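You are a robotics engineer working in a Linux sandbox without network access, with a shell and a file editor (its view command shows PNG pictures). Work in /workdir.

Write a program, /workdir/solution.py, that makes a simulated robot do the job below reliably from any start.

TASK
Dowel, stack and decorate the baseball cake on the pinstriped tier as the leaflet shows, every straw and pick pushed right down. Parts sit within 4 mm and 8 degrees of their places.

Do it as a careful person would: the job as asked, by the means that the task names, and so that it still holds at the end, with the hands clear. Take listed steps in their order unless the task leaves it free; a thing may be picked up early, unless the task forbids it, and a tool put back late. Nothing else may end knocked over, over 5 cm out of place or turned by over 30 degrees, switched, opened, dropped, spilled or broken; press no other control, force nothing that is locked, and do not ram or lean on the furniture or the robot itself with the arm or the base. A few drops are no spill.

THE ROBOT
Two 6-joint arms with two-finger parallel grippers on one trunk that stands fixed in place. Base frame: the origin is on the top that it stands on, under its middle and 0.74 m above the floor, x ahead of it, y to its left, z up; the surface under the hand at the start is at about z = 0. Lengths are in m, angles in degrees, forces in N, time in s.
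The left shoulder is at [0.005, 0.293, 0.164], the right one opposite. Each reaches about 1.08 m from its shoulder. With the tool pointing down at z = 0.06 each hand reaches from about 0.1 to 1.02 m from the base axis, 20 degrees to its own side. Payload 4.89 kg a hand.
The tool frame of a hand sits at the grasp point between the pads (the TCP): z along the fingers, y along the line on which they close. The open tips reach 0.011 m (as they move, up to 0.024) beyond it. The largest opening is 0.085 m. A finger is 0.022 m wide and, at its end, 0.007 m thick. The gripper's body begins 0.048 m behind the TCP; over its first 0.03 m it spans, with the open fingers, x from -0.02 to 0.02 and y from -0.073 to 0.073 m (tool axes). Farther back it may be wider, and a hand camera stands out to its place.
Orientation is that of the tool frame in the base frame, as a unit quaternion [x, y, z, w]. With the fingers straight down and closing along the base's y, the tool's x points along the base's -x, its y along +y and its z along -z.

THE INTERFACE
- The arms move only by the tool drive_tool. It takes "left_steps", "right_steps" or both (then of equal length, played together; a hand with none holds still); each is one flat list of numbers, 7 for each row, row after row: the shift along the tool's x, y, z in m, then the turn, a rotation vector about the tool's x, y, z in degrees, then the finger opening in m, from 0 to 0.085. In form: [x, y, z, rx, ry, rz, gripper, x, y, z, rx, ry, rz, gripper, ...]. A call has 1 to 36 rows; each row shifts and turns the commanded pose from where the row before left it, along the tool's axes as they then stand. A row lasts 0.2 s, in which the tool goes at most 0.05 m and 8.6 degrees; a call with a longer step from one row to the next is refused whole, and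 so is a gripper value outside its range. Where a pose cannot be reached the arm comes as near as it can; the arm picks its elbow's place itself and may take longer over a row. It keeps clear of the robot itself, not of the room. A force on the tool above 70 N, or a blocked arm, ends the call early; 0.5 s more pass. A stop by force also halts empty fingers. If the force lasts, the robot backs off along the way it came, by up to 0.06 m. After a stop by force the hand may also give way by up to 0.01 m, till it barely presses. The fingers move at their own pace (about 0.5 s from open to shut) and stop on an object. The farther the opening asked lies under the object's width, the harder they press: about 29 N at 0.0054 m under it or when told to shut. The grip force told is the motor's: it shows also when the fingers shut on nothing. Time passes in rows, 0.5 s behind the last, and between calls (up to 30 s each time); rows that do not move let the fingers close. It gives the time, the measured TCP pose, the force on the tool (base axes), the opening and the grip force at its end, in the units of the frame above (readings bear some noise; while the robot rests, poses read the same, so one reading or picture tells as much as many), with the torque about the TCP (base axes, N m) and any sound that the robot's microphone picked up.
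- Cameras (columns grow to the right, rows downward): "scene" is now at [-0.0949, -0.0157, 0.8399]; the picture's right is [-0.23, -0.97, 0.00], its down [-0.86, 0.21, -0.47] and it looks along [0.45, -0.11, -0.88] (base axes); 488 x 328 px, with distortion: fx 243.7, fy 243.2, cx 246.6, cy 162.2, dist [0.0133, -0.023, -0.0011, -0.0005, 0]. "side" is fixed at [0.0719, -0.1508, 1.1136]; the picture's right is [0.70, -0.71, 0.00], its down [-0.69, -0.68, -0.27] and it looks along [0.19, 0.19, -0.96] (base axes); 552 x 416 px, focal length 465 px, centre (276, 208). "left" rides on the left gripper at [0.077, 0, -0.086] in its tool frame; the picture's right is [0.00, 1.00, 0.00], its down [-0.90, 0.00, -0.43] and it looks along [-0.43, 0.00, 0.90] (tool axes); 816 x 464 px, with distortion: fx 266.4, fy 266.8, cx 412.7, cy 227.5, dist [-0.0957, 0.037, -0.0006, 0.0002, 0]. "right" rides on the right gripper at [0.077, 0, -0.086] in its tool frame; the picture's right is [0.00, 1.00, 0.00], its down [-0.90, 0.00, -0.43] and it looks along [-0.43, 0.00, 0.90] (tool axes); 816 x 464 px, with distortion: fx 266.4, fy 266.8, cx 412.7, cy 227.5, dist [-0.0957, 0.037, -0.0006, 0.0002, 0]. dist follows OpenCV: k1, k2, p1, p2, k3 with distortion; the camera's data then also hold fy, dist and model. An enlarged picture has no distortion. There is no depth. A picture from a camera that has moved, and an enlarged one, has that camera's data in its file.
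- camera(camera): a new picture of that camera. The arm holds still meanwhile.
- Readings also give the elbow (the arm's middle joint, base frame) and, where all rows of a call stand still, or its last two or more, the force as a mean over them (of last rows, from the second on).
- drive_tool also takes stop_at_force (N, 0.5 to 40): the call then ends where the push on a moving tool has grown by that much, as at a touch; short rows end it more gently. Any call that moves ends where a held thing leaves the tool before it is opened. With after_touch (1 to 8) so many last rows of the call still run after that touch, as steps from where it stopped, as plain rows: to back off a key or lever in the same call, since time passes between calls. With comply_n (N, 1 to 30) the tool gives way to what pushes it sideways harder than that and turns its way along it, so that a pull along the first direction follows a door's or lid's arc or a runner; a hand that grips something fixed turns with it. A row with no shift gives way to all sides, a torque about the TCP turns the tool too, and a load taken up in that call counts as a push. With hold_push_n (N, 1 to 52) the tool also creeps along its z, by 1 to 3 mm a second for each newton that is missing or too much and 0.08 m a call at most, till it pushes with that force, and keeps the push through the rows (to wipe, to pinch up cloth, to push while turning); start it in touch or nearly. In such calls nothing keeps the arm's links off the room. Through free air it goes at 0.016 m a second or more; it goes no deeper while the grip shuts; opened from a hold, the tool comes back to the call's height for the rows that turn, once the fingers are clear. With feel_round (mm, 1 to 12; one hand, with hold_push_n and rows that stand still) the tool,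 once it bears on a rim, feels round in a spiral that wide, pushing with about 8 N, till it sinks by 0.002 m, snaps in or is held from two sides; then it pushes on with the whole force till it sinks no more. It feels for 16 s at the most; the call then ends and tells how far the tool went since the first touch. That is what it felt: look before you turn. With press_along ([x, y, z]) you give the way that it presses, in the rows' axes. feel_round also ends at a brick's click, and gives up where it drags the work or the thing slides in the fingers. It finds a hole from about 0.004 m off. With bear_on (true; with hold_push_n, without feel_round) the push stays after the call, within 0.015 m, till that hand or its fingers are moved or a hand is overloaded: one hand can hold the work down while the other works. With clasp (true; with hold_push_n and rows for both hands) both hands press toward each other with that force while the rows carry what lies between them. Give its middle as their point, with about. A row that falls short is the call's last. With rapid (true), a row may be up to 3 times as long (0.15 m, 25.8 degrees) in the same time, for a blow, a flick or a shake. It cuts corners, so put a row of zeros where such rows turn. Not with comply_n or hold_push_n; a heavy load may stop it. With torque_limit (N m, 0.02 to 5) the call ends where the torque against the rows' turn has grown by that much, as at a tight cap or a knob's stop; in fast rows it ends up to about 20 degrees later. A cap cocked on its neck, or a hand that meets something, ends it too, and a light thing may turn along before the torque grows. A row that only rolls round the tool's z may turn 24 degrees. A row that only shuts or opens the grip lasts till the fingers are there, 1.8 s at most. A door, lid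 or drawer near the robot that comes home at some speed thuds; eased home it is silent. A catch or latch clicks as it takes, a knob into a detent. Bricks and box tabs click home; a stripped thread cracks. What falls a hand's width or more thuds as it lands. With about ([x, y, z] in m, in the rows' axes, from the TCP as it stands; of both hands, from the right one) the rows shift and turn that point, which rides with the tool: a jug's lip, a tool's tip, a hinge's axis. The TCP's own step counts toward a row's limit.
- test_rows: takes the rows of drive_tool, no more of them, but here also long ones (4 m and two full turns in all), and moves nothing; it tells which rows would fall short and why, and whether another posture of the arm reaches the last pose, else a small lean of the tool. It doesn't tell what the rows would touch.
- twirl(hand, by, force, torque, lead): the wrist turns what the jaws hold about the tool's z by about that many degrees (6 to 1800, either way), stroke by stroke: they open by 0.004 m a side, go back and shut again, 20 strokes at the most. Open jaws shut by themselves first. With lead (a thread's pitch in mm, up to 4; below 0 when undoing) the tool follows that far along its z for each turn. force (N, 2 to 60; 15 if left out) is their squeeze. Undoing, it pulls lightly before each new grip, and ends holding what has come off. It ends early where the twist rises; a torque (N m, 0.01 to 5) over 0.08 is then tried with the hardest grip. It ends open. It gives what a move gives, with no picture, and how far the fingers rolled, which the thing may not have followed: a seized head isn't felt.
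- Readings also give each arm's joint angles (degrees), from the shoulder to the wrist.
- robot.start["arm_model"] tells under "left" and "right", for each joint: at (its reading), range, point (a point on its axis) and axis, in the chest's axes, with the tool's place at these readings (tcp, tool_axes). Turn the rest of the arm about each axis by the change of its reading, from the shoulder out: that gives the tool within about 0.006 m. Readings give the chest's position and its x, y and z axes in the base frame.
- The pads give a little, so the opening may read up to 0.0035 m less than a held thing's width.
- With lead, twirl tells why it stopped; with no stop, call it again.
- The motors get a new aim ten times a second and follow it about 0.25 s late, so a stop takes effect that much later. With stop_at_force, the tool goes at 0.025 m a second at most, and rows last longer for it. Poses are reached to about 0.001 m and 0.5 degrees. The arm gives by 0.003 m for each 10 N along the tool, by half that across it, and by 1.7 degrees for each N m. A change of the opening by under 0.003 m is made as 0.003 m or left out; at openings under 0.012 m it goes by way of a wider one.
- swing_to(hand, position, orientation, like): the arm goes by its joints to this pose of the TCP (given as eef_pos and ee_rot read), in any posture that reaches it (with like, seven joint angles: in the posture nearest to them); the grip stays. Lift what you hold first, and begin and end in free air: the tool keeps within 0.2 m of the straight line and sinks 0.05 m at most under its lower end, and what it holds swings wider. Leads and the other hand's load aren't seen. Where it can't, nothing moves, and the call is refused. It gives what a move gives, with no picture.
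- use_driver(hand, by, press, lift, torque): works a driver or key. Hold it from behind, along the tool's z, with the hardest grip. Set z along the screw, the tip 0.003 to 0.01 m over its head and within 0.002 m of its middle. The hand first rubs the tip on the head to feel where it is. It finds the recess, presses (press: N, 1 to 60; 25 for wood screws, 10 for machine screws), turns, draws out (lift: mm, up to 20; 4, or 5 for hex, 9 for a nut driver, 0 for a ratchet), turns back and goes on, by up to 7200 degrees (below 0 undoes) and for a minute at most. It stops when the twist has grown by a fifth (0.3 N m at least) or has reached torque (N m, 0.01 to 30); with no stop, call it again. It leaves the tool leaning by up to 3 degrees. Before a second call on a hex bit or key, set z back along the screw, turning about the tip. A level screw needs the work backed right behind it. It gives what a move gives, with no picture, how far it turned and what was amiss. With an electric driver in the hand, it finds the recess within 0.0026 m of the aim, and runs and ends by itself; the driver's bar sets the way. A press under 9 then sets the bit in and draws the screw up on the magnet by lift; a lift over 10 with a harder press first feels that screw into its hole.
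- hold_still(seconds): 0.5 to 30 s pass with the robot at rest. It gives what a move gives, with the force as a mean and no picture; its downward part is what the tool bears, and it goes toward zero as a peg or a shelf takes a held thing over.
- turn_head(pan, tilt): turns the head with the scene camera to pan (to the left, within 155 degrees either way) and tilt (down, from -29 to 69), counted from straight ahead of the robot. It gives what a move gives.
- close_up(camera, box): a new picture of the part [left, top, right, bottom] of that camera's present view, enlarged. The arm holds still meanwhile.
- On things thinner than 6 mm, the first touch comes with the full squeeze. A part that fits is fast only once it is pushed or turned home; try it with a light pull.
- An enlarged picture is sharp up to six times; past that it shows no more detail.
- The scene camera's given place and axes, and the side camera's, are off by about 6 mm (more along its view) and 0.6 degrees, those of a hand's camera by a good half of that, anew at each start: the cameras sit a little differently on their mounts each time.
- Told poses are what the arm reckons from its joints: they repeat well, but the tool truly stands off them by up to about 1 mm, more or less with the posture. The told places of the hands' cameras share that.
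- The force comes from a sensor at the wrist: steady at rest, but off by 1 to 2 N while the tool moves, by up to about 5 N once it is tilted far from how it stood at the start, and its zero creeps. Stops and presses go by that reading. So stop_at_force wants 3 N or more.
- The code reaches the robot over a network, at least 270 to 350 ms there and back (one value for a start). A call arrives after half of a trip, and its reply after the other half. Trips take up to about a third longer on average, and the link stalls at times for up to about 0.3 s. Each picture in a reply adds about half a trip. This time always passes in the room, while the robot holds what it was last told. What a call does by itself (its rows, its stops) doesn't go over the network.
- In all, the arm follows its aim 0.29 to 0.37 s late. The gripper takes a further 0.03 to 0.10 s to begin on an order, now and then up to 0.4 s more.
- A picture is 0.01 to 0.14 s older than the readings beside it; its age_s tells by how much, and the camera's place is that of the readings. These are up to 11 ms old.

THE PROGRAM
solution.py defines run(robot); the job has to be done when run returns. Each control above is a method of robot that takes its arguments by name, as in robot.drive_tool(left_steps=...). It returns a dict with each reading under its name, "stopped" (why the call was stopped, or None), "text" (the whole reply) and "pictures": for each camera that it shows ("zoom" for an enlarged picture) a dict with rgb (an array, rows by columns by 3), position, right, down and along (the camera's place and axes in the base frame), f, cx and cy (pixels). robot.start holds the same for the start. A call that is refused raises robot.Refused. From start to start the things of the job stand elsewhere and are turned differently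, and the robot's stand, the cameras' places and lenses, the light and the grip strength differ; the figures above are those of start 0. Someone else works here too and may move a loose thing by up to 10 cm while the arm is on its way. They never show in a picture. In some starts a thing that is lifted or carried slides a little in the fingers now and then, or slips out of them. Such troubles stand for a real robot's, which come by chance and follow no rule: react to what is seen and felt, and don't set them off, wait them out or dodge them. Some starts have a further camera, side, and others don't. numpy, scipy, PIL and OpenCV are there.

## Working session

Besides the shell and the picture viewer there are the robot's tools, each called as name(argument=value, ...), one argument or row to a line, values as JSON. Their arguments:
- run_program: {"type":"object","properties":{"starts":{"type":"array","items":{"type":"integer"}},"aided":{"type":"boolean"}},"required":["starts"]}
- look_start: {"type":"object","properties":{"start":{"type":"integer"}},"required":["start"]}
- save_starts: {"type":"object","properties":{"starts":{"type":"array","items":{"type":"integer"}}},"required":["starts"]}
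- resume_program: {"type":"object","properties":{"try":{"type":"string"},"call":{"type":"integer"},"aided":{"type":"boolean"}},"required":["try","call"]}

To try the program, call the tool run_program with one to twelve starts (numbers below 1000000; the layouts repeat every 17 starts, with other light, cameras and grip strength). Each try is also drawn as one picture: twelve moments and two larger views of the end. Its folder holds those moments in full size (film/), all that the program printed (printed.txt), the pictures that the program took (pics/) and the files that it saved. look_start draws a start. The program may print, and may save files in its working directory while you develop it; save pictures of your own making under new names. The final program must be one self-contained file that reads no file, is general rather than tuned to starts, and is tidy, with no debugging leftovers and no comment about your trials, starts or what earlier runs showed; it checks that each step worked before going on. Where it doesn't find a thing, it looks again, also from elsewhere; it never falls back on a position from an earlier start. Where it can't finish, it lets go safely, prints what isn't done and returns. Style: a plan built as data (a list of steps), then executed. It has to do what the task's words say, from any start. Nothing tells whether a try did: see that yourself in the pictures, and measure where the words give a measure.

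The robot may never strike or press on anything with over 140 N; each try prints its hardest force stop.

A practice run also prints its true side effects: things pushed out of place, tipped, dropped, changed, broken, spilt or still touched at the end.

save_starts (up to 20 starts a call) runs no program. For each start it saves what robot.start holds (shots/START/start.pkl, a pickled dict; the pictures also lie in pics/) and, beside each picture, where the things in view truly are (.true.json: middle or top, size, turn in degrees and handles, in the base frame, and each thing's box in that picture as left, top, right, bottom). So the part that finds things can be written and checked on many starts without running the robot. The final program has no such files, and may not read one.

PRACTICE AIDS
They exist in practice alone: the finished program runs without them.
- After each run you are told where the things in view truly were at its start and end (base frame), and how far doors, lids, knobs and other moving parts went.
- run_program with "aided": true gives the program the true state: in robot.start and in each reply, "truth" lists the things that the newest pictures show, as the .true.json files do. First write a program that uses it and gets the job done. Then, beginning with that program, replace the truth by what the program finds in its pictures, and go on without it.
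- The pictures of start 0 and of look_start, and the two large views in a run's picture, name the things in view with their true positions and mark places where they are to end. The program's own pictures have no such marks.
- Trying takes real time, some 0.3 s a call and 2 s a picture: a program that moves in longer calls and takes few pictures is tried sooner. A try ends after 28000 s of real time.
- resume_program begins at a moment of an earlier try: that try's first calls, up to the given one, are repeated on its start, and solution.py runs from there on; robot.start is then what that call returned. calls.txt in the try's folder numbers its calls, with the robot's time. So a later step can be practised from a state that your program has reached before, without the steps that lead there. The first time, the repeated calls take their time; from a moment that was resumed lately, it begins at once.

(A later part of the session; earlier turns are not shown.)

```bash
cd /workdir; grep -n "==" runs/079_start97/log.txt | head -40; awk '/== ball/{f=1} f{print}' runs/079_start97/log.txt | cut -c1-200 | head -190
```

```text
1:   0 == finding the parts
5:  20 == checking the cameras
8:  65 == measuring the parts
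19: 106 == long straw 1
29: 146 == long straw 2
39: 183 == long straw 3
49: 223 == long straw 4
59: 263 == rod
69: 308 == grass tier
120: 503 == short straw 1
130: 542 == short straw 2
140: 580 == short straw 3
150: 618 == ball
159: 676 == ball
169: 721 == ball
192: 884 == candle 1
202: 930 == candle 2
212: 973 == candle 3
222:1014 == candle 4
232:1055 == candle 5
243:1101 == red pennant
475:2017 == red pennant
482:2039 == red pennant
489:2055 == red pennant
496:2071 == yellow pennant
510:2124 == star
 618 == ball
 622 measure ball 0.96 [0. 0.]
 622 ball [ 0.4243 -0.7787  0.    ] False 
 622 stance right 0.5 0
 637 rod 0.66 [ 1.2 -0.4  0. ]
 643 ball [ 0.2 -0.1  0. ]
 648 ball [-0.2 -0.2  0. ]
 665 pinch [ -0.7  -0.5 -25.5] 0.0796 14.1
 676 TROUBLE the ball has slipped out 
 676 == ball
 684 measure base 0.84 [0. 0.]
 686 measure ball 0.98 [2. 0.]
 690 measure ball 0.98 [0. 0.]
 690 ball [ 0.3594 -0.4992  0.169 ] False 
 690 stance right 0.5 0
 696 ball [0.1 0.  0. ]
 698 ball [-0.2  0.   0. ]
 716 pinch [ -0.4   0.4 -21.9] 0.0796 14.4
 721 TROUBLE the ball has slipped out 
 721 == ball
 727 measure base 1.0 [0. 0.]
 730 measure ball -0.64 [24. 24.]
 730 lying 0.18 0.47 [ 0.6635 -0.643   0.0455] [-0.8367  0.5008  0.2219]
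 730 lying 0.24 -0.02 [ 0.3448 -0.8233  0.0455] [-0.0427 -0.6884 -0.7241]
 730 lying 0.18 0.47 [ 0.6634 -0.6426  0.0455] [-0.8415  0.4945  0.2177]
 730 lying 0.24 -0.01 [ 0.6797 -0.5302  0.0455] [ 0.6277 -0.2269 -0.7447]
 745 measure ball 0.95 [14. -6.]
 745 room 6
 745 stance right 0.6 6
 800 pushed 0.11893169423262007 [0.9 7.9 2.5] [ 0.3331 -0.4468  0.0283]
 808 measure base 0.99 [0. 0.]
 813 measure ball 0.97 [0. 0.]
 813 ball [ 0.6786 -0.649   0.    ] False 
 813 stance right 6.7 30
 827 rod 0.54 [-0.6  1.7  0. ]
 831 ball [0.2 0.1 0. ]
 836 ball [-0.1 -0.1  0. ]
 855 pinch [ -1.1   0.2 -16.1] 0.08 16.3
 871 thread False [-0.3 -0.4 -7.1] 14.2
 877 seat [ 0.3321 -0.5774  0.1715] 7.9 [-0.7 -2.1 -1.8]
 884 measure ball 0.96 [0. 2.]
 884 stacked [0.6353 0.9283] 2.804547664935228 
 884 == candle 1
 884 stance right 3.1 16
 891 pre candle 0.66 1.0 [1.5 1.3]
 898 grip 0.005 0.0124 17.9
 910 hole 1.05 [ 0.6 -0.6] 0.42
 912 tip 1.09 [0.4 1. ] -0.6
 921 entry 3 [-0.4  0.7 -8.1]
 927 home 22.1 True
 930 stands 0.92 1.0 [ 0.3 -0.1]
 930 true  [ 0.2476 -0.5748  0.107 ]
 930 == candle 2
 930 stance right 1.2 0
 936 pre candle 0.82 1.0 [1.6 1.2]
 944 grip 0.005 0.0128 17.9
 953 hole 1.09 [ 0.3 -0.3] 0.0
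 956 tip 1.04 [ 0.6 -1.1] -0.6
 964 entry 3 [ 0.4  0.2 -8.2]
 969 home 22.0 True
 973 stands 0.94 1.0 [ 0.  -0.3]
 973 true  [ 0.2581 -0.6206  0.107 ]
 973 == candle 3
 973 stance right 1.1 0
 980 pre candle 0.64 1.0 [1.6 1.3]
 988 grip 0.005 0.0128 18.3
 995 hole 0.97 [-0.2 -0.5] 0.18
 998 tip 0.95 [-0.3  2.3] 0.8
1005 entry 3 [ 0.1 -0.5 -8.5]
1011 home 22.4 True
1014 stands 0.88 1.0 [0.2 0.5]
1014 true  [ 0.2621 -0.5298  0.107 ]
1014 == candle 4
1014 stance right 1.2 0
1020 pre candle 0.84 1.0 [2.4 2. ]
1027 grip 0.005 0.0128 18.6
1035 hole 1.06 [ 0.1 -0.4] 0.27
1038 tip 0.86 [0.9 2.2] -1.0
1046 entry 3 [ 0.5  0.5 -7.6]
1051 home 21.9 True
1055 stands 0.91 1.0 [-0.3  0. ]
1055 true  [ 0.2916 -0.6541  0.107 ]
1055 == candle 5
1055 stance right 1.6 0
1062 pre candle 0.85 1.0 [2.9 3.2]
1069 grip 0.005 0.0128 15.7
1078 hole 1.02 [-0.4 -0.2] 0.0
1081 tip 0.44 [-0.   5.8] 1.0
1084 tip 1.25 [-0.8  0.2] 1.0
1092 entry 3 [-0.2 -0.2 -8.5]
1097 home 21.9 True
1101 stands 0.92 1.0 [0.1 0. ]
1101 true  [ 0.2986 -0.4995  0.107 ]
1101 == red pennant
1101 stance right 2.1 0
1110 pre red pennant 0.57 1.0 [2.8 6.9]
1117 grip 0 0.006 1.8
1120 grip 0.0004 0.006 0.1
1123 grip 0.0004 0.006 0.1
1126 grip 0.0008 0.0056 5.8
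1142 hole 0.65 [-0.1 -0.4] 0.42
1145 bare [1.67 2.15 2.19]
1148 tip 0.21 [ 2.7 -3.3] -1.0
1151 tip 0.19 [-0.5 -4.4] -1.0
1154 tip 0.29 [4.4 0.3] 4.7
1157 tip -0.02 [-5.8  0.1] 1.1
1160 tip 0.3 [ 4.2 -1.3] 4.9
1164 tip 0.1 [-3.7 -4.4] -0.6
1168 tip -0.04 [-4.6 -0.1] 3.3
1174 entry 3 [-0.8 -0.2 -1.1]
1178 bare [1.87 2.12 2.21]
1181 tip 0.27 [ 2.1 -4.4] -1.3
1184 tip 0.32 [3.8 0.1] 4.7
1187 tip -0.01 [-5.6 -0.3] 3.8
1190 tip -0.02 [-5.4  0.2] 0.7
1193 tip -0.06 [ 5.2 -6.6] -0.6
1197 tip 0.33 [3.4 0. ] 4.6
1201 tip -0.01 [-5.  -0.1] 2.8
1207 entry 3 [-0.5  0.1 -1.3]
1211 bare [1.55 2.15 2.27]
1214 tip -0.01 [-5.6  0. ] 3.7
1217 tip 0.11 [ 0.3 -4.9] -0.2
1221 tip -0.03 [-5.2 -0.4] 3.2
1224 tip 0.07 [ 3.6 -0.9] -0.7
1226 tip 0.28 [ 3.6 -2. ] 4.8
1230 tip 0.07 [-3.4 -5. ] -1.0
1234 tip -0.01 [-5.4 -0.3] 3.8
1240 entry 3 [-0.4 -0.2 -1.7]
1245 bare [1.62 2.12 2.22]
1248 tip -0.03 [-5.6 -0.1] 3.3
1251 tip 0.24 [ 0.5 -4.3] -0.3
1254 tip -0.04 [-5.4 -0.4] 2.6
1257 tip 0.27 [ 3.6 -1.8] -0.5
1260 tip 0.28 [ 3.4 -1.8] 4.8
1264 tip 0.07 [-3.3 -4. ] -0.6
1267 tip -0.04 [-5.2 -0.3] 3.6
1274 entry 3 [ 0.1  0.3 -2.6]
1279 bare [1.59 2.15 2.19]
1282 tip -0.01 [-5.6  0.2] 3.9
1285 tip 0.13 [ 0.9 -4.3] -0.3
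1288 tip -0.03 [-5.2 -0.3] 2.8
1291 tip 0.27 [ 4.  -1.1] -0.5
1294 tip 0.28 [ 3.8 -2. ] 4.8
1297 tip -0.01 [-5.5 -5.4] -0.7
1301 tip -0.05 [-5.2 -0.2] 3.2
1308 entry 3 [-0.5  0.1 -3.1]
1313 bare [1.56 2.15 2.18]
1316 tip -0.01 [-5.4 -0.5] 3.2
1318 tip 0.24 [ 0.9 -4. ] -0.5
1322 tip -0.03 [-5.4 -0.1] 3.0
1324 tip -0.01 [-5.4  0. ] 1.7
1327 tip -0.09 [ 5.3 -6.4] -0.6
1331 tip 0.1 [-2.5 -4.9] -0.6
1334 tip -0.01 [-5.2  0.1] 3.5
1342 entry 3 [-0.2 -0.8 -3.6]
1347 bare [1.86 2.21 2.25]
1350 tip -0.02 [-5.8 -0.5] 3.0
1353 tip 0.21 [ 1.3 -5. ] -0.9
1356 tip -0.04 [-5.  -0.2] 2.5
1359 tip 0.26 [ 3.3 -2.3] -0.7
1362 tip 0.27 [ 3.8 -1.3] 4.9
1365 tip 0.22 [-1.5 -4.8] -0.9
1369 tip -0.02 [-5.2  0. ] 3.6
1376 entry 3 [ 0.1  0.2 -3.9]
1380 bare [1.73 2.14 2.23]
1384 tip -0.01 [-5.4 -0. ] 3.5
1387 tip 0.17 [ 0.8 -5.4] -0.9
1390 tip -0.02 [-5.4 -0.3] 3.4
1393 tip 0.27 [ 3.9 -1.9] -1.1
1396 tip 0.27 [ 4.2 -1.2] 4.8
1399 tip 0.14 [-1.  -5.4] -0.6
1403 tip -0.03 [-5.  -0.1] 2.9
1410 entry 3 [ 0.2  0.2 -4.4]
1415 bare [1.55 2.14 2.23]
1418 tip -0.01 [-5.8 -0.2] 3.4
1421 tip 0.13 [ 0.8 -5. ] -1.1
1424 tip -0.02 [-5.2  0. ] 3.5
1427 tip -0.02 [-5.6 -0.1] 1.3
1430 tip 0.27 [ 4.3 -0.8] 4.9
1433 tip 0.22 [-0.7 -4.8] -0.8
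1437 tip -0.03 [-5.2 -0.4] 3.6
1444 entry 3 [ 0.3 -0.6 -5.5]
1447 home 6.7 True
1450 home 10.2 True
1468 sounded -0.00972020413772888
1472 bare [1.68 2.14 2.22]
1476 tip -0.01 [-5.8 -0.4] 3.6
1478 tip 0.16 [ 0.5 -4.9] -0.7
1482 tip -0.02 [-5.4 -0.4] 2.5
1485 tip -0.01 [-5.4  0.1] 0.5
```

```bash
cd /workdir; ls runs/079_start97 runs/079_start97/film; ls runs/079_start97/pics | wc -l; cat src/p9_ball.py
```

```text
runs/079_start97:
001_glance_left.pkl
002_glance_right.pkl
003_elsewhere.pkl
004_cal_left.pkl
005_cal_left.pkl
006_cal_left.pkl
007_cal_right.pkl
008_cal_right.pkl
009_cal_right.pkl
010_examine_rack.pkl
011_examine_grass.pkl
012_examine_base.pkl
013_examine_rack.pkl
014_examine_ball.pkl
015_leaflet.pkl
016_pre_long_straw.pkl
017_aim_long_straw.pkl
018_aim_long_straw.pkl
019_after_long_straw.pkl
020_pre_long_straw.pkl
021_aim_long_straw.pkl
022_aim_long_straw.pkl
023_after_long_straw.pkl
024_pre_long_straw.pkl
025_aim_long_straw.pkl
026_aim_long_straw.pkl
027_after_long_straw.pkl
028_pre_long_straw.pkl
029_aim_long_straw.pkl
030_aim_long_straw.pkl
031_after_long_straw.pkl
032_pre_rod.pkl
033_aim_rod.pkl
034_aim_rod.pkl
035_after_rod.pkl
036_examine_base.pkl
037_examine_grass.pkl
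038_clasp.pkl
039_clasp.pkl
040_held_grass.pkl
041_held_grass.pkl
042_held_grass.pkl
043_examine_grass.pkl
044_pre_short_straw.pkl
045_aim_short_straw.pkl
046_aim_short_straw.pkl
047_after_short_straw.pkl
048_pre_short_straw.pkl
049_aim_short_straw.pkl
050_aim_short_straw.pkl
051_after_short_straw.pkl
052_pre_short_straw.pkl
053_aim_short_straw.pkl
054_aim_short_straw.pkl
055_after_short_straw.pkl
056_examine_ball.pkl
057_rod_top.pkl
058_pre_ball.pkl
059_pre_ball.pkl
060_examine_base.pkl
061_examine_ball.pkl
062_examine_ball.pkl
063_pre_ball.pkl
064_pre_ball.pkl
065_examine_base.pkl
066_examine_ball.pkl
067_relocate.pkl
068_examine_ball.pkl
069_examine_base.pkl
070_examine_ball.pkl
071_rod_top.pkl
072_pre_ball.pkl
073_pre_ball.pkl
074_examine_ball.pkl
075_pre_candle.pkl
076_aim_candle.pkl
077_aim_candle.pkl
078_after_candle.pkl
079_pre_candle.pkl
080_aim_candle.pkl
081_aim_candle.pkl
082_after_candle.pkl
083_pre_candle.pkl
084_aim_candle.pkl
085_aim_candle.pkl
086_after_candle.pkl
087_pre_candle.pkl
088_aim_candle.pkl
089_aim_candle.pkl
090_after_candle.pkl
091_pre_candle.pkl
092_aim_candle.pkl
093_aim_candle.pkl
094_aim_candle.pkl
095_after_candle.pkl
096_pre_red_pennant.pkl
097_aim_red_pennant.pkl
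098_aim_red_pennant.pkl
099_aim_red_pennant.pkl
100_aim_red_pennant.pkl
101_aim_red_pennant.pkl
102_aim_red_pennant.pkl
103_aim_red_pennant.pkl
104_aim_red_pennant.pkl
105_aim_red_pennant.pkl
106_aim_red_pennant.pkl
107_aim_red_pennant.pkl
108_aim_red_pennant.pkl
109_aim_red_pennant.pkl
110_aim_red_pennant.pkl
111_aim_red_pennant.pkl
112_aim_red_pennant.pkl
113_aim_red_pennant.pkl
114_aim_red_pennant.pkl
115_aim_red_pennant.pkl
116_aim_red_pennant.pkl
117_aim_red_pennant.pkl
118_aim_red_pennant.pkl
119_aim_red_pennant.pkl
120_aim_red_pennant.pkl
121_aim_red_pennant.pkl
122_aim_red_pennant.pkl
123_aim_red_pennant.pkl
124_aim_red_pennant.pkl
125_aim_red_pennant.pkl
126_aim_red_pennant.pkl
127_aim_red_pennant.pkl
128_aim_red_pennant.pkl
129_aim_red_pennant.pkl
130_aim_red_pennant.pkl
131_aim_red_pennant.pkl
132_aim_red_pennant.pkl
133_aim_red_pennant.pkl
134_aim_red_pennant.pkl
135_aim_red_pennant.pkl
136_aim_red_pennant.pkl
137_aim_red_pennant.pkl
138_aim_red_pennant.pkl
139_aim_red_pennant.pkl
140_aim_red_pennant.pkl
141_aim_red_pennant.pkl
142_aim_red_pennant.pkl
143_aim_red_pennant.pkl
144_aim_red_pennant.pkl
145_aim_red_pennant.pkl
146_aim_red_pennant.pkl
147_aim_red_pennant.pkl
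148_aim_red_pennant.pkl
149_aim_red_pennant.pkl
150_aim_red_pennant.pkl
151_aim_red_pennant.pkl
152_aim_red_pennant.pkl
153_aim_red_pennant.pkl
154_aim_red_pennant.pkl
155_aim_red_pennant.pkl
156_aim_red_pennant.pkl
157_aim_red_pennant.pkl
158_aim_red_pennant.pkl
159_aim_red_pennant.pkl
160_aim_red_pennant.pkl
161_aim_red_pennant.pkl
162_aim_red_pennant.pkl
163_aim_red_pennant.pkl
164_aim_red_pennant.pkl
165_aim_red_pennant.pkl
166_aim_red_pennant.pkl
167_aim_red_pennant.pkl
168_aim_red_pennant.pkl
169_aim_red_pennant.pkl
170_aim_red_pennant.pkl
171_aim_red_pennant.pkl
172_aim_red_pennant.pkl
173_aim_red_pennant.pkl
174_aim_red_pennant.pkl
175_aim_red_pennant.pkl
176_aim_red_pennant.pkl
177_aim_red_pennant.pkl
178_aim_red_pennant.pkl
179_aim_red_pennant.pkl
180_aim_red_pennant.pkl
181_aim_red_pennant.pkl
182_aim_red_pennant.pkl
183_aim_red_pennant.pkl
184_aim_red_pennant.pkl
185_aim_red_pennant.pkl
186_aim_red_pennant.pkl
187_aim_red_pennant.pkl
188_aim_red_pennant.pkl
189_aim_red_pennant.pkl
190_aim_red_pennant.pkl
191_aim_red_pennant.pkl
192_aim_red_pennant.pkl
193_aim_red_pennant.pkl
194_aim_red_pennant.pkl
195_aim_red_pennant.pkl
196_aim_red_pennant.pkl
197_aim_red_pennant.pkl
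198_aim_red_pennant.pkl
199_aim_red_pennant.pkl
200_aim_red_pennant.pkl
201_aim_red_pennant.pkl
202_aim_red_pennant.pkl
203_aim_red_pennant.pkl
204_aim_red_pennant.pkl
205_aim_red_pennant.pkl
206_aim_red_pennant.pkl
207_aim_red_pennant.pkl
208_aim_red_pennant.pkl
209_aim_red_pennant.pkl
210_aim_red_pennant.pkl
211_aim_red_pennant.pkl
212_aim_red_pennant.pkl
213_aim_red_pennant.pkl
214_aim_red_pennant.pkl
215_aim_red_pennant.pkl
216_aim_red_pennant.pkl
217_aim_red_pennant.pkl
218_aim_red_pennant.pkl
219_aim_red_pennant.pkl
220_aim_red_pennant.pkl
221_aim_red_pennant.pkl
222_aim_red_pennant.pkl
223_aim_red_pennant.pkl
224_aim_red_pennant.pkl
225_aim_red_pennant.pkl
226_aim_red_pennant.pkl
227_aim_red_pennant.pkl
228_aim_red_pennant.pkl
229_aim_red_pennant.pkl
230_aim_red_pennant.pkl
231_aim_red_pennant.pkl
232_aim_red_pennant.pkl
233_aim_red_pennant.pkl
234_aim_red_pennant.pkl
235_aim_red_pennant.pkl
236_aim_red_pennant.pkl
237_aim_red_pennant.pkl
238_aim_red_pennant.pkl
239_aim_red_pennant.pkl
240_aim_red_pennant.pkl
241_aim_red_pennant.pkl
242_aim_red_pennant.pkl
243_aim_red_pennant.pkl
244_aim_red_pennant.pkl
245_aim_red_pennant.pkl
246_aim_red_pennant.pkl
247_aim_red_pennant.pkl
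248_aim_red_pennant.pkl
249_aim_red_pennant.pkl
250_aim_red_pennant.pkl
251_aim_red_pennant.pkl
252_aim_red_pennant.pkl
253_aim_red_pennant.pkl
254_aim_red_pennant.pkl
255_aim_red_pennant.pkl
256_aim_red_pennant.pkl
257_aim_red_pennant.pkl
258_aim_red_pennant.pkl
259_aim_red_pennant.pkl
260_aim_red_pennant.pkl
261_aim_red_pennant.pkl
262_aim_red_pennant.pkl
263_aim_red_pennant.pkl
264_aim_red_pennant.pkl
265_aim_red_pennant.pkl
266_aim_red_pennant.pkl
267_aim_red_pennant.pkl
268_aim_red_pennant.pkl
269_aim_red_pennant.pkl
270_aim_red_pennant.pkl
271_aim_red_pennant.pkl
272_aim_red_pennant.pkl
273_aim_red_pennant.pkl
274_aim_red_pennant.pkl
275_aim_red_pennant.pkl
276_aim_red_pennant.pkl
277_aim_red_pennant.pkl
278_aim_red_pennant.pkl
279_aim_red_pennant.pkl
280_aim_red_pennant.pkl
281_aim_red_pennant.pkl
282_aim_red_pennant.pkl
283_aim_red_pennant.pkl
284_aim_red_pennant.pkl
285_aim_red_pennant.pkl
286_aim_red_pennant.pkl
287_aim_red_pennant.pkl
288_aim_red_pennant.pkl
289_aim_red_pennant.pkl
290_aim_red_pennant.pkl
291_examine_rack.pkl
292_examine_base.pkl
293_pre_red_pennant.pkl
294_examine_rack.pkl
295_examine_base.pkl
296_pre_red_pennant.pkl
297_examine_rack.pkl
298_examine_base.pkl
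299_pre_red_pennant.pkl
300_pre_yellow_pennant.pkl
301_aim_yellow_pennant.pkl
302_aim_yellow_pennant.pkl
303_aim_yellow_pennant.pkl
304_after_yellow_pennant.pkl
305_pre_star.pkl
306_aim_star.pkl
307_aim_star.pkl
308_aim_star.pkl
309_after_star.pkl
calls.txt
film
film.png
log.txt
pics
printed.txt
solution.py
w_ball.world
w_candle_1.world
w_candle_2.world
w_candle_3.world
w_candle_4.world
w_candle_5.world
w_checking_the_cameras.world
w_finding_the_parts.world
w_grass_tier.world
w_long_straw_1.world
w_long_straw_2.world
w_long_straw_3.world
w_long_straw_4.world
w_measuring_the_parts.world
w_rod.world
w_short_straw_1.world
w_short_straw_2.world
w_short_straw_3.world
w_star.world
w_yellow_pennant.world

runs/079_start97/film:
00_0s.png
01_65s.png
02_125s.png
03_205s.png
04_344s.png
05_538s.png
06_745s.png
07_971s.png
08_1204s.png
09_1482s.png
10_1826s.png
11_2175s.png
634


# ---------------------------------------------------------------- the ball

BALL_OPENING, BALL_PINCH, BALL_SQUEEZE = 0.085, 0.0765, 9.0
BALL_GRIP, BALL_LOOK = 0.024, 0.046     # from the ball's middle back to the TCP; from there up, for a look
BALL_TILTS = ((0, 0), (6, 0), (-6, 0), (11, 0), (-11, 0), (0, 14), (0, -14), (0, 22), (0, -22), (0, 30), (0, -30))


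def ball_job(rig):
    ball, grass, rod = rig.the('ball'), rig.the('grass'), rig.the('rod')
    pick = Visit(ball.foot + BALL_MIDDLE * UP, max(CARRY_HEIGHT - ball.foot[2], 0.12), BALL_OPENING,
                 [ball.top], [ball], back=BALL_GRIP)
    place = Visit(at_height(rod.foot, grass.top[2] + BALL_MIDDLE), CARRY_HEIGHT - grass.top[2], BALL_OPENING,
                  [], [ball], back=BALL_GRIP)
    overhang = ball.foot - grass.top if ball.placed else np.zeros(3)
    tipping = np.array([abs(fingers_down(yaw)[:, 1] @ overhang) for yaw in ROUND_YAWS])
    return Job(pick, place, turns=[rig.the('base').yaw - ball.yaw], tilts=BALL_TILTS, yaw_costs=200 * tipping)


def rehearse_ball(rig):
    ball, grass = rig.the('ball'), rig.the('grass')
    cost = 0.0 if ball.placed or ball.toppled is not None else least_cost(rig, ball_job(rig))
    ball.foot, ball.yaw, ball.on, ball.toppled = grass.top, rig.the('base').yaw, grass, None
    return cost


def behind(top, axes, distance):
    """The TCP's place at this distance from the middle of a ball with this top."""
    return top - BALL_RADIUS * UP - distance * axes[:, 2]


def sight_rod(stance):
    """Notes where the rod's top is, as seen from the pose from which the hand will also see the ball's top."""
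    hand, axes, rod = stance.hand, stance.place_axes, stance.hand.rig.the('rod')
    hand.travel(stance.placing[-1])
    try:
        hand.go(behind(rod.top, axes, BALL_GRIP) + BALL_LOOK * UP, axes, step=0.005, stop_at_force=5)
        view = close_up(hand, [rod.top, rod.top - 0.03 * UP], 0.025)
    finally:
        hand.rise(0.04)
    seen, score = fit_stick(view, rod)
    keepv(view, 'rod_top')  # dev
    note('rod', round(score, 2), ((seen.foot - rod.foot) * 1000).round(1))  # dev
    if score < 0.2:
        raise Trouble('the rod is not where it was')
    rod.foot = seen.foot


def sight_ball(hand, ball):
    view = close_up(hand, ball.top, 0.03)
    keepv(view, 'pre_ball')  # dev
    seen = fit_tier(view, ball, 0.006)
    if seen is None:
        raise Trouble('the ball is not where it was')
    note('ball', ((seen.foot - ball.foot) * 1000).round(1))  # dev
    ball.foot = seen.foot


def pinch_ball(hand, axes, ball):
    """Centres the ball between the fingers, works them well down its sides and shuts them gently."""
    hand.feel(behind(ball.top, axes, BALL_GRIP - 0.006), axes)
    hand.go(hand.position - 0.001 * axes[:, 2])
    hand.grip(BALL_PINCH + 0.0025)
    hand.grip(BALL_OPENING)
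    across = at_height(axes[:, 1], 0)
    ball.foot = ball.foot + across * ((hand.position - behind(ball.top, axes, 0)) @ axes[:, 1]) / (across @ across)
    hand.feel(behind(ball.top, axes, BALL_GRIP - 0.01), axes, force=9)
    hand.grip(BALL_PINCH)
    note('pinch', (axes.T @ (hand.position - behind(ball.top, axes, 0)) * 1000).round(1), hand.width, hand.squeeze)  # dev
    DEV.get('watch') and picture(hand) and note('  pinched', brief(tr(hand.rig, 'baseball')))  # dev
    if hand.squeeze < BALL_SQUEEZE:
        hand.grip(BALL_PINCH - 0.003)
        note('pinch', hand.width, hand.squeeze)  # dev
    if not hand.gripping:
        raise Trouble('the fingers have missed the ball')
    hand.take(ball)
    hand.rise(0.012, step=0.006)


@contextmanager
def reaching_for_ball(hand):
    """After a trouble, takes the empty hand back and up."""
    try:
        yield
    except Trouble:
        if not (hand.held and hand.gripping):
            hand.release(BALL_OPENING)
            hand.go(hand.position - 0.02 * hand.axes[:, 2], step=0.008)
            hand.go(at_height(hand.position, max(hand.position[2], 0.16)))
        raise


def take_ball(stance):
    """Takes the ball, which is wider than the fingers open, above its widest part and lifts it straight up."""
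    hand, axes, ball = stance.hand, stance.pick_axes, stance.hand.rig.the('ball')
    hand.travel(stance.picking[1])
    with reaching_for_ball(hand):
        sight_ball(hand, ball)
        hand.go(behind(ball.top, axes, BALL_GRIP) + BALL_LOOK * UP, axes, step=0.005, stop_at_force=4)
        sight_ball(hand, ball)
        hand.go(behind(ball.top, axes, BALL_GRIP + 0.012), axes, step=0.003, stop_at_force=4)
        pinch_ball(hand, axes, ball)
    hand.rise(stance.job.pick.rise - 0.012)


def thread_ball(hand, axes, rod_top, seat):
    """Lowers the held ball over the rod till it sits at the height `seat`."""
    for offset in ROD_DITHER:
        level = rod_top + offset - axes @ hand.hold
        touched = (hand.feel(level + 0.008 * UP, axes, step=0.003)
                   or hand.feel(level - 0.008 * UP, axes, step=0.0012))
        note('thread', touched, ((hand.position - level) * 1000).round(1), hand.squeeze)  # dev
        if not touched:
            if not hand.feel(level + (seat - rod_top[2] + 0.006) * UP, axes, step=0.002, force=4):
                hand.feel(level + (seat - rod_top[2] - 0.004) * UP, axes, force=4)
            note('seat', hand.held_foot, hand.squeeze, hand.force)  # dev
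            if hand.held_foot[2] < seat + 0.012:
                return
        hand.go(level + 0.014 * UP, step=0.004)
    raise Trouble('the ball does not find the rod')


def leave_ball(hand):
    hand.release(BALL_OPENING)
    hand.rise(0.07, step=0.012)


def set_ball_down(hand, level):
    """Lowers the held ball onto the bench, which it meets when the TCP is at about this height."""
    hand.go(at_height(hand.position, level + 0.015), step=0.012)
    hand.feel(at_height(hand.position, level - 0.008))
    leave_ball(hand)


@contextmanager
def minding_ball(stance):
    """After a trouble, sets the ball down where it was taken, or notes where it fell."""
    hand, rig, spot = stance.hand, stance.hand.rig, stance.job.pick.tcp(stance.pick_axes)
    try:
        try:
            yield
        except Trouble:
            if hand.held and hand.gripping:
                if apart(hand.position, spot) > 0.015:
                    hand.go(at_height(hand.position, spot[2] + stance.job.pick.rise), step=0.008)
                    hand.travel(stance.picking[-1])
                set_ball_down(hand, spot[2])
            raise
    except Trouble:
        if hand.held and not hand.gripping:
            rig.note_fall(hand.held, hand.held_foot, rig.the('grass'))
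        raise


def move_ball(rig):
    """Carries the ball onto the rod, from the bench or from a wrong place on the grass tier."""
    ball, grass = rig.the('ball'), rig.the('grass')
    stance = choose_stance(rig, ball_job(rig))
    hand = stance.hand
    hand.opening = BALL_OPENING
    if not ball.placed:
        sight_rod(stance)
    with minding_ball(stance):
        take_ball(stance)
        hand.travel(stance.placing[-1])
        thread_ball(hand, stance.place_axes, rig.the('rod').top, grass.top[2])
    ball.foot, ball.yaw, ball.on = at_height(hand.held_foot, grass.top[2]), rig.the('base').yaw, grass
    leave_ball(hand)


def stack_ball(rig):
    ball, base = rig.the('ball'), rig.the('base')
    stand_ball_up(rig, ball)
    if not sits_right(ball, base, 360):
        move_ball(rig)
        examine(rig.hands, ball)
    note('stacked', (ball.foot - base.foot)[:2] * 1000, wrap(ball.yaw - base.yaw), brief(tr(rig, 'baseball', 'pinstr')))  # dev
    if not sits_right(ball, base, 360):
        raise Trouble('the ball does not sit right')
```

```bash
cd /workdir; cat t_v.py; python3 t_v.py 3 runs/079_start97/096_pre_red_pennant.pkl runs/079_start97/097_aim_red_pennant.pkl runs/079_start97/098_aim_red_pennant.pkl runs/079_start97/099_aim_red_pennant.pkl runs/079_start97/100_aim_red_pennant.pkl runs/079_start97/293_pre_red_pennant.pkl; cat src/p7_sticks.py
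```

```text
from dv import *
import sys
ims=[]
for pat in sys.argv[2:]:
    for f in sorted(glob.glob(pat)):
        v=lv(f); im=bgr(v); cv2.putText(im,f.split('start')[-1][:-4],(5,22),0,0.8,(0,0,255),2); ims.append(im)
c=int(sys.argv[1]); tile(ims,cols=c,size=(1632//c,928//c))


# ---------------------------------------------------------------- straws, rod and picks

STICK_OPENING, HOVER = 0.03, 0.014
PAD_MIDDLE, SWING_STEP = 0.011, 4             # where a stick can pivot, beyond the TCP; degrees
FLAG_PLAY = np.array([0, 4, -4, 8, -8])       # how far a flag may stand askew between the pads
SCAN = ((0, 0), (-0.004, 0), (0.004, 0), (0, 0.003), (0, -0.003), (-0.008, 0), (0.008, 0))
DITHER = [np.zeros(3)] * 2 + ring(0.0014, (0, 180, 90, 270)) + ring(0.0028, range(0, 360, 60))


@dataclass
class Seat:
    """Where a kind of stick belongs: a hole of a tier, and the stick's turn against the tier."""
    kind: str
    tier: str
    hole: np.ndarray
    turn: float = 0.0

    def mouth(self, rig):
        return rig.the(self.tier).point(self.hole, TOPS[self.tier])

    def yaw(self, rig):
        return rig.the(self.tier).yaw + self.turn

    def occupant(self, rig):
        return next((stick for stick in rig.all(self.kind, placed=True)
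                     if apart(stick.foot, self.mouth(rig)) < 0.008), None)

    def fill(self, rig, stick):
        stick.foot = self.mouth(rig) - STICKS[self.kind].sink * UP
        stick.on, stick.yaw = rig.the(self.tier), self.yaw(rig)


def stick_job(rig, seat, stick):
    kind, mouth = STICKS[stick.kind], seat.mouth(rig)
    pick = Visit(stick.foot + kind.grip * UP, max(RACK_TOP - kind.racked + 0.015, 0.045), STICK_OPENING,
                 [stick.top - 0.003 * UP], [stick])
    depth = min(kind.sink, kind.grip - finger_reach(0) - 0.002)
    place = Visit(mouth + (kind.grip - depth) * UP, depth + HOVER, kind.width + 0.012,
                  [mouth + 0.003 * UP], [stick], rig.the(seat.tier))
    if not kind.flat:
        return Job(pick, place)
    turns = seat.yaw(rig) - stick.yaw + np.arange(0, 360, kind.flat)
    if stick.kind == 'star':
        return Job(pick, place, stick.yaw + np.array([0, 180]), turns)
    return Job(pick, place, stick.yaw + 180 + FLAG_PLAY, turns, yaw_costs=abs(FLAG_PLAY) / 2)


def spare_sticks(rig, kind):
    """Those still in their rack, first the ones that are most in the right arm's way."""
    return sorted(rig.all(kind, placed=False), key=lambda stick: rig.right.arm.distance(stick.foot))


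def rehearse_stick(rig, seat):
    if seat.occupant(rig):
        return 0.0
    for stick in spare_sticks(rig, seat.kind):
        cost = least_cost(rig, stick_job(rig, seat, stick))
        if np.isfinite(cost):
            seat.fill(rig, stick)
            return cost
    return np.inf


def plan_stick(rig, seat):
    trouble = Trouble(f'no {seat.kind} is left')
    for stick in spare_sticks(rig, seat.kind):
        try:
            return stick, choose_stance(rig, stick_job(rig, seat, stick))
        except Trouble as error:
            trouble = error
    raise trouble


def pinch_stick(hand, kind):
    """Shuts the fingers on a stick, no harder than it takes to hold it."""
    for number, pinch in enumerate(kind.pinches):
        if number:
            hand.grip(kind.width + 0.009)
        hand.grip(kind.width - pinch)
        note('grip', pinch, hand.width, hand.squeeze)  # dev
        if hand.squeeze > 3.5:
            return


def take_stick(stance, stick):
    """Draws the stick out of its rack."""
    hand, kind = stance.hand, STICKS[stick.kind]
    hand.opening = STICK_OPENING
    hand.travel(stance.picking[-1])
    view = close_up(hand, [stick.top, stick.top - 0.03 * UP], 0.035)
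    seen, score = fit_stick(view, stick)
    keepv(view, 'pre_' + stick.kind, stick=stick.foot, yaw=stick.yaw, kind=stick.kind)  # dev
    note('pre', stick.kind, round(score, 2), round(likeness([view], seen), 2), ((seen.foot - stick.foot)[:2] * 1000).round(1))  # dev
    if score < 0.2 or likeness([view], seen) < 0.3:
        raise Trouble(f'the {stick.kind} is not where it was')
    spot, above = seen.foot + kind.grip * UP, hand.position[2]
    hand.go(at_height(spot, above - 0.008), stance.pick_axes)
    touched = hand.feel(spot, stance.pick_axes, step=0.005, force=5)
    if not touched:
        pinch_stick(hand, kind)
    if touched or not hand.gripping or abs(hand.width - kind.width) > 0.004:
        hand.release(STICK_OPENING)
        hand.go(at_height(hand.position, above))
        raise Trouble(f'the fingers have missed the {stick.kind}')
    hand.take(stick)
    hand.rise(stance.job.pick.rise, step=0.015)


def move_tip(hand, axes, place, **options):
    """Takes the held stick's end to a place, or till it touches something."""
    return hand.feel(place - axes @ hand.hold, axes, **options)


def back_out(hand, mouth):
    """Lifts the held stick's end off the top that it has met; if that came early, it hangs lower."""
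    if hand.held_foot[2] > mouth[2] + 0.001:
        note('hangs lower', hand.held_foot[2] - mouth[2], hand.force)  # dev
        hand.note_foot(at_height(hand.held_foot, mouth[2] - 0.001))
    hand.rise(mouth[2] + 0.005 - hand.held_foot[2], step=0.004)


def hover(hand, axes, mouth, offset):
    """Takes the held stick's end to a place just above the hole; a touch counts if it comes twice."""
    for _ in range(3):
        if not all(move_tip(hand, axes, mouth + offset, step=step) for step in (0.002, 0.001)):
            return
        back_out(hand, mouth)


def look_at_tip(hand, mouth):
    view = close_up(hand, [hand.held_foot + 0.025 * UP, mouth], 0.018)
    keepv(view, 'aim_' + hand.held.kind, tip=hand.held_foot, hole=mouth, kind=hand.held.kind)  # dev
    return view


def find_hole(hand, mouth):
    """Where a hole is seen, or None; the held stick steps aside while it hides too much of it."""
    back, side = -unit(at_height(hand.axes[:, 0], 0)), hand.axes[:, 1]
    for aside in (None, 0.007 * (back + side), -0.014 * side):
        if aside is not None:
            hand.feel(hand.position + aside, step=0.002)
        seen = fit_hole(look_at_tip(hand, mouth), mouth, hand.held_foot, STICKS[hand.held.kind].stem)
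        if seen is not None:
            return seen
    return None


def find_tip(hand, axes, mouth):
    """Notes where the held stick's end is, by holding its edge in front of the dark hole; tells whether it showed."""
    stem, ray = STICKS[hand.held.kind].stem, mouth - hand.position - axes @ CAMERA
    away = unit(at_height(ray, 0))
    height = min(stem * -ray[2] / (ray @ away), HOVER)
    offsets, wanted = list(SCAN), 0.33
    while offsets:
        hover(hand, axes, mouth, offsets.pop(0) @ np.array([away, axes[:, 1]]) + height * UP)
        seen, clearness = fit_tip(look_at_tip(hand, mouth), at_height(mouth, hand.held_foot[2]), stem, hand.position)
        if clearness > wanted:
            hand.note_foot(seen)
            if clearness > 0.5:
                return True
            offsets, wanted = list(SCAN), min(clearness + 0.08, 0.5)
    return False


def right_stick(stance, axes, mouth):
    """A pennant can swing between the pads; tilts the hand back for as long as it hides the hole. Gives the axes."""
    hand, swing = stance.hand, turn('y', SWING_STEP)
    for _ in range(12 if STICKS[hand.held.kind].lean else 0):
        move_tip(hand, axes, mouth + HOVER * UP - 0.008 * unit(at_height(axes[:, 0], 0)), step=0.004)
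        if hole_is_bare(look_at_tip(hand, mouth), mouth):
            break
        joints = hand.arm.solve(hand.position, axes @ swing.T)
        if (hand.space([hand.held]).gaps(joints, hand.opening) < LEAST_GAP).any():
            raise OutOfReach(f'the {hand.held.kind} has swung too far')
        pivot = PAD_MIDDLE * unit(hand.hold)
        hand.hold, hand.load[:, :3] = pivot + swing @ (hand.hold - pivot), hand.load[:, :3] @ swing.T
        axes, stance.pick_axes, stance.place_axes = np.array([axes, stance.pick_axes, stance.place_axes]) @ swing.T
    return axes


def sound_tip(hand, axes, mouth):
    """Draws the held stick out, and notes how low it hangs by touching the rim of the hole with it."""
    rim = mouth - 0.005 * unit(at_height(axes[:, 0], 0))
    hand.rise(mouth[2] + 0.025 - hand.held_foot[2], step=0.004)
    move_tip(hand, axes, rim + 0.025 * UP, step=0.002)
    if move_tip(hand, axes, rim - 0.032 * UP, step=0.0007):
        note('sounded', hand.held_foot[2] - mouth[2])  # dev
        hand.note_foot(at_height(hand.held_foot, mouth[2] - 0.001))


def enter_hole(hand, axes, mouth, forces):
    """Feels whether the held stick's end goes into a hole here."""
    hover(hand, axes, mouth, 0.0025 * UP)
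    for force in forces:
        move_tip(hand, axes, mouth - 0.008 * UP, step=0.0007, force=force)
        note('entry', force, ((hand.held_foot - mouth) * 1000).round(1))  # dev
        if hand.held_foot[2] < mouth[2] - 0.0052:
            return True
    return False


def push_home(hand, axes, mouth, sink):
    """Pushes the held stick down till it bottoms, or as far as the fingers can follow; gives the depth.

    If the fingers go on past the bottom, they have slid down the stick, and that counts as no depth."""
    level, limit = mouth - axes @ hand.hold, STICKS[hand.held.kind].grip - finger_reach(0) - 0.002
    hand.feel(level - (limit if limit < sink else sink - 0.009) * UP, axes, step=0.003, force=4)
    for force in (4, 5.5):
        if limit > sink or level[2] - hand.position[2] < limit - 0.002:
            hand.feel(level - min(sink + 0.008, limit) * UP, axes, force=force)
        note('home', round((level[2] - hand.position[2]) * 1000, 1), bool(hand.rig.state['stopped']))  # dev
        if level[2] - hand.position[2] > min(sink, limit) - 0.007:
            break
    depth = level[2] - hand.position[2]
    return depth if depth < sink + 0.0055 else 0.0


def sink_stick(stance, axes, mouth, sink):
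    """Works the held stick into a hole that is `sink` deep; a straw is later pressed the rest of the way."""
    hand = stance.hand
    enough = min(sink - 0.007, 0.025 if 'straw' in hand.held.kind else sink)
    for offset in DITHER:
        axes = right_stick(stance, axes, mouth)
        forces = (3, 5) if find_tip(hand, axes, mouth) else (3,)
        if enter_hole(hand, axes, mouth + offset, forces):
            if push_home(hand, axes, mouth + offset, sink) > enough:
                return
            sound_tip(hand, axes, mouth)
        back_out(hand, mouth)
    raise Trouble(f'the {hand.held.kind} does not go into its hole')


def return_stick(stance):
    """Stands the held stick in its rack again."""
    hand, stick, place = stance.hand, stance.hand.held, stance.job.place
    if apart(hand.position, place.spot) < 0.01:
        hand.go(at_height(hand.position, place.spot[2] + place.rise), step=0.008)
    hand.travel(stance.picking[-1])
    slot = at_height(stick.foot, RACK_TOP)
    seen = find_hole(hand, slot)
    sink_stick(stance, stance.pick_axes, slot if seen is None else seen, RACK_TOP - stick.foot[2])
    hand.release(STICK_OPENING)
    hand.rise(stance.job.pick.rise)


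def insert_stick(stance, mouth):
    """Sets the held stick into a hole and lets go; gives where the hole was seen."""
    hand, kind = stance.hand, STICKS[stance.hand.held.kind]
    hand.travel(stance.placing[-1])
    mouth = find_hole(hand, mouth)
    if mouth is None:
        raise Trouble('the hole is not where it was')
    sink_stick(stance, stance.place_axes, mouth, kind.sink)
    hand.release(kind.width + 0.012)
    return mouth


def press_straw(hand, straw):
    """Presses a straw flush with the shut finger tips."""
    above = hand.position
    hand.grip(0.004)
    flush = straw.top + finger_reach(0) * UP
    hand.feel(flush + 0.024 * UP, step=0.004)
    hand.feel(flush + 0.0005 * UP, force=5)
    hand.go(above)


def check_stick(hand, stick):
    """Makes sure by a close picture that the stick stands in its hole, and a straw flush."""
    for _ in range(3):
        view = close_up(hand, [stick.top, stick.top - 0.02 * UP], 0.03)
        keepv(view, 'after_' + stick.kind, stick=stick.foot, yaw=stick.yaw, kind=stick.kind)  # dev
        if 'straw' in stick.kind:
            pride = straw_pride(view, stick)
            note('pride', pride)  # dev
            if pride is None:
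                break
            if pride < 0.0025:
                return
            press_straw(hand, stick)
        else:
            seen, score = fit_stick(view, stick)
            note('stands', round(score, 2), round(likeness([view], seen), 2), ((seen.foot - stick.foot)[:2] * 1000).round(1))  # dev
            if score > 0.18 and likeness([view], seen) > 0.2:
                return
            break
    raise Trouble(f'the {stick.kind} is not seen to be home')


def set_stick(rig, seat):
    stick = seat.occupant(rig)
    if stick:
        hand = go_and_look(rig.hands, stick.top, 0.15, tilts=(20, 30, 10), ignore=rig.things)
        check_stick(hand, stick)
        return
    stick, stance = plan_stick(rig, seat)
    hand = stance.hand
    try:
        take_stick(stance, stick)
        mouth = insert_stick(stance, seat.mouth(rig))
    except Trouble:
        if hand.held and hand.gripping:
            return_stick(stance)
        raise
    seat.fill(rig, stick)
    stick.foot = at_height(mouth, stick.foot[2])
    hand.rise(0.04)
    check_stick(hand, stick)
    note('true', brief(sorted(tr(rig, stick.kind.split()[-1]), key=lambda t: apart(t['centre'], mouth))[:1]), mouth)  # dev
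```

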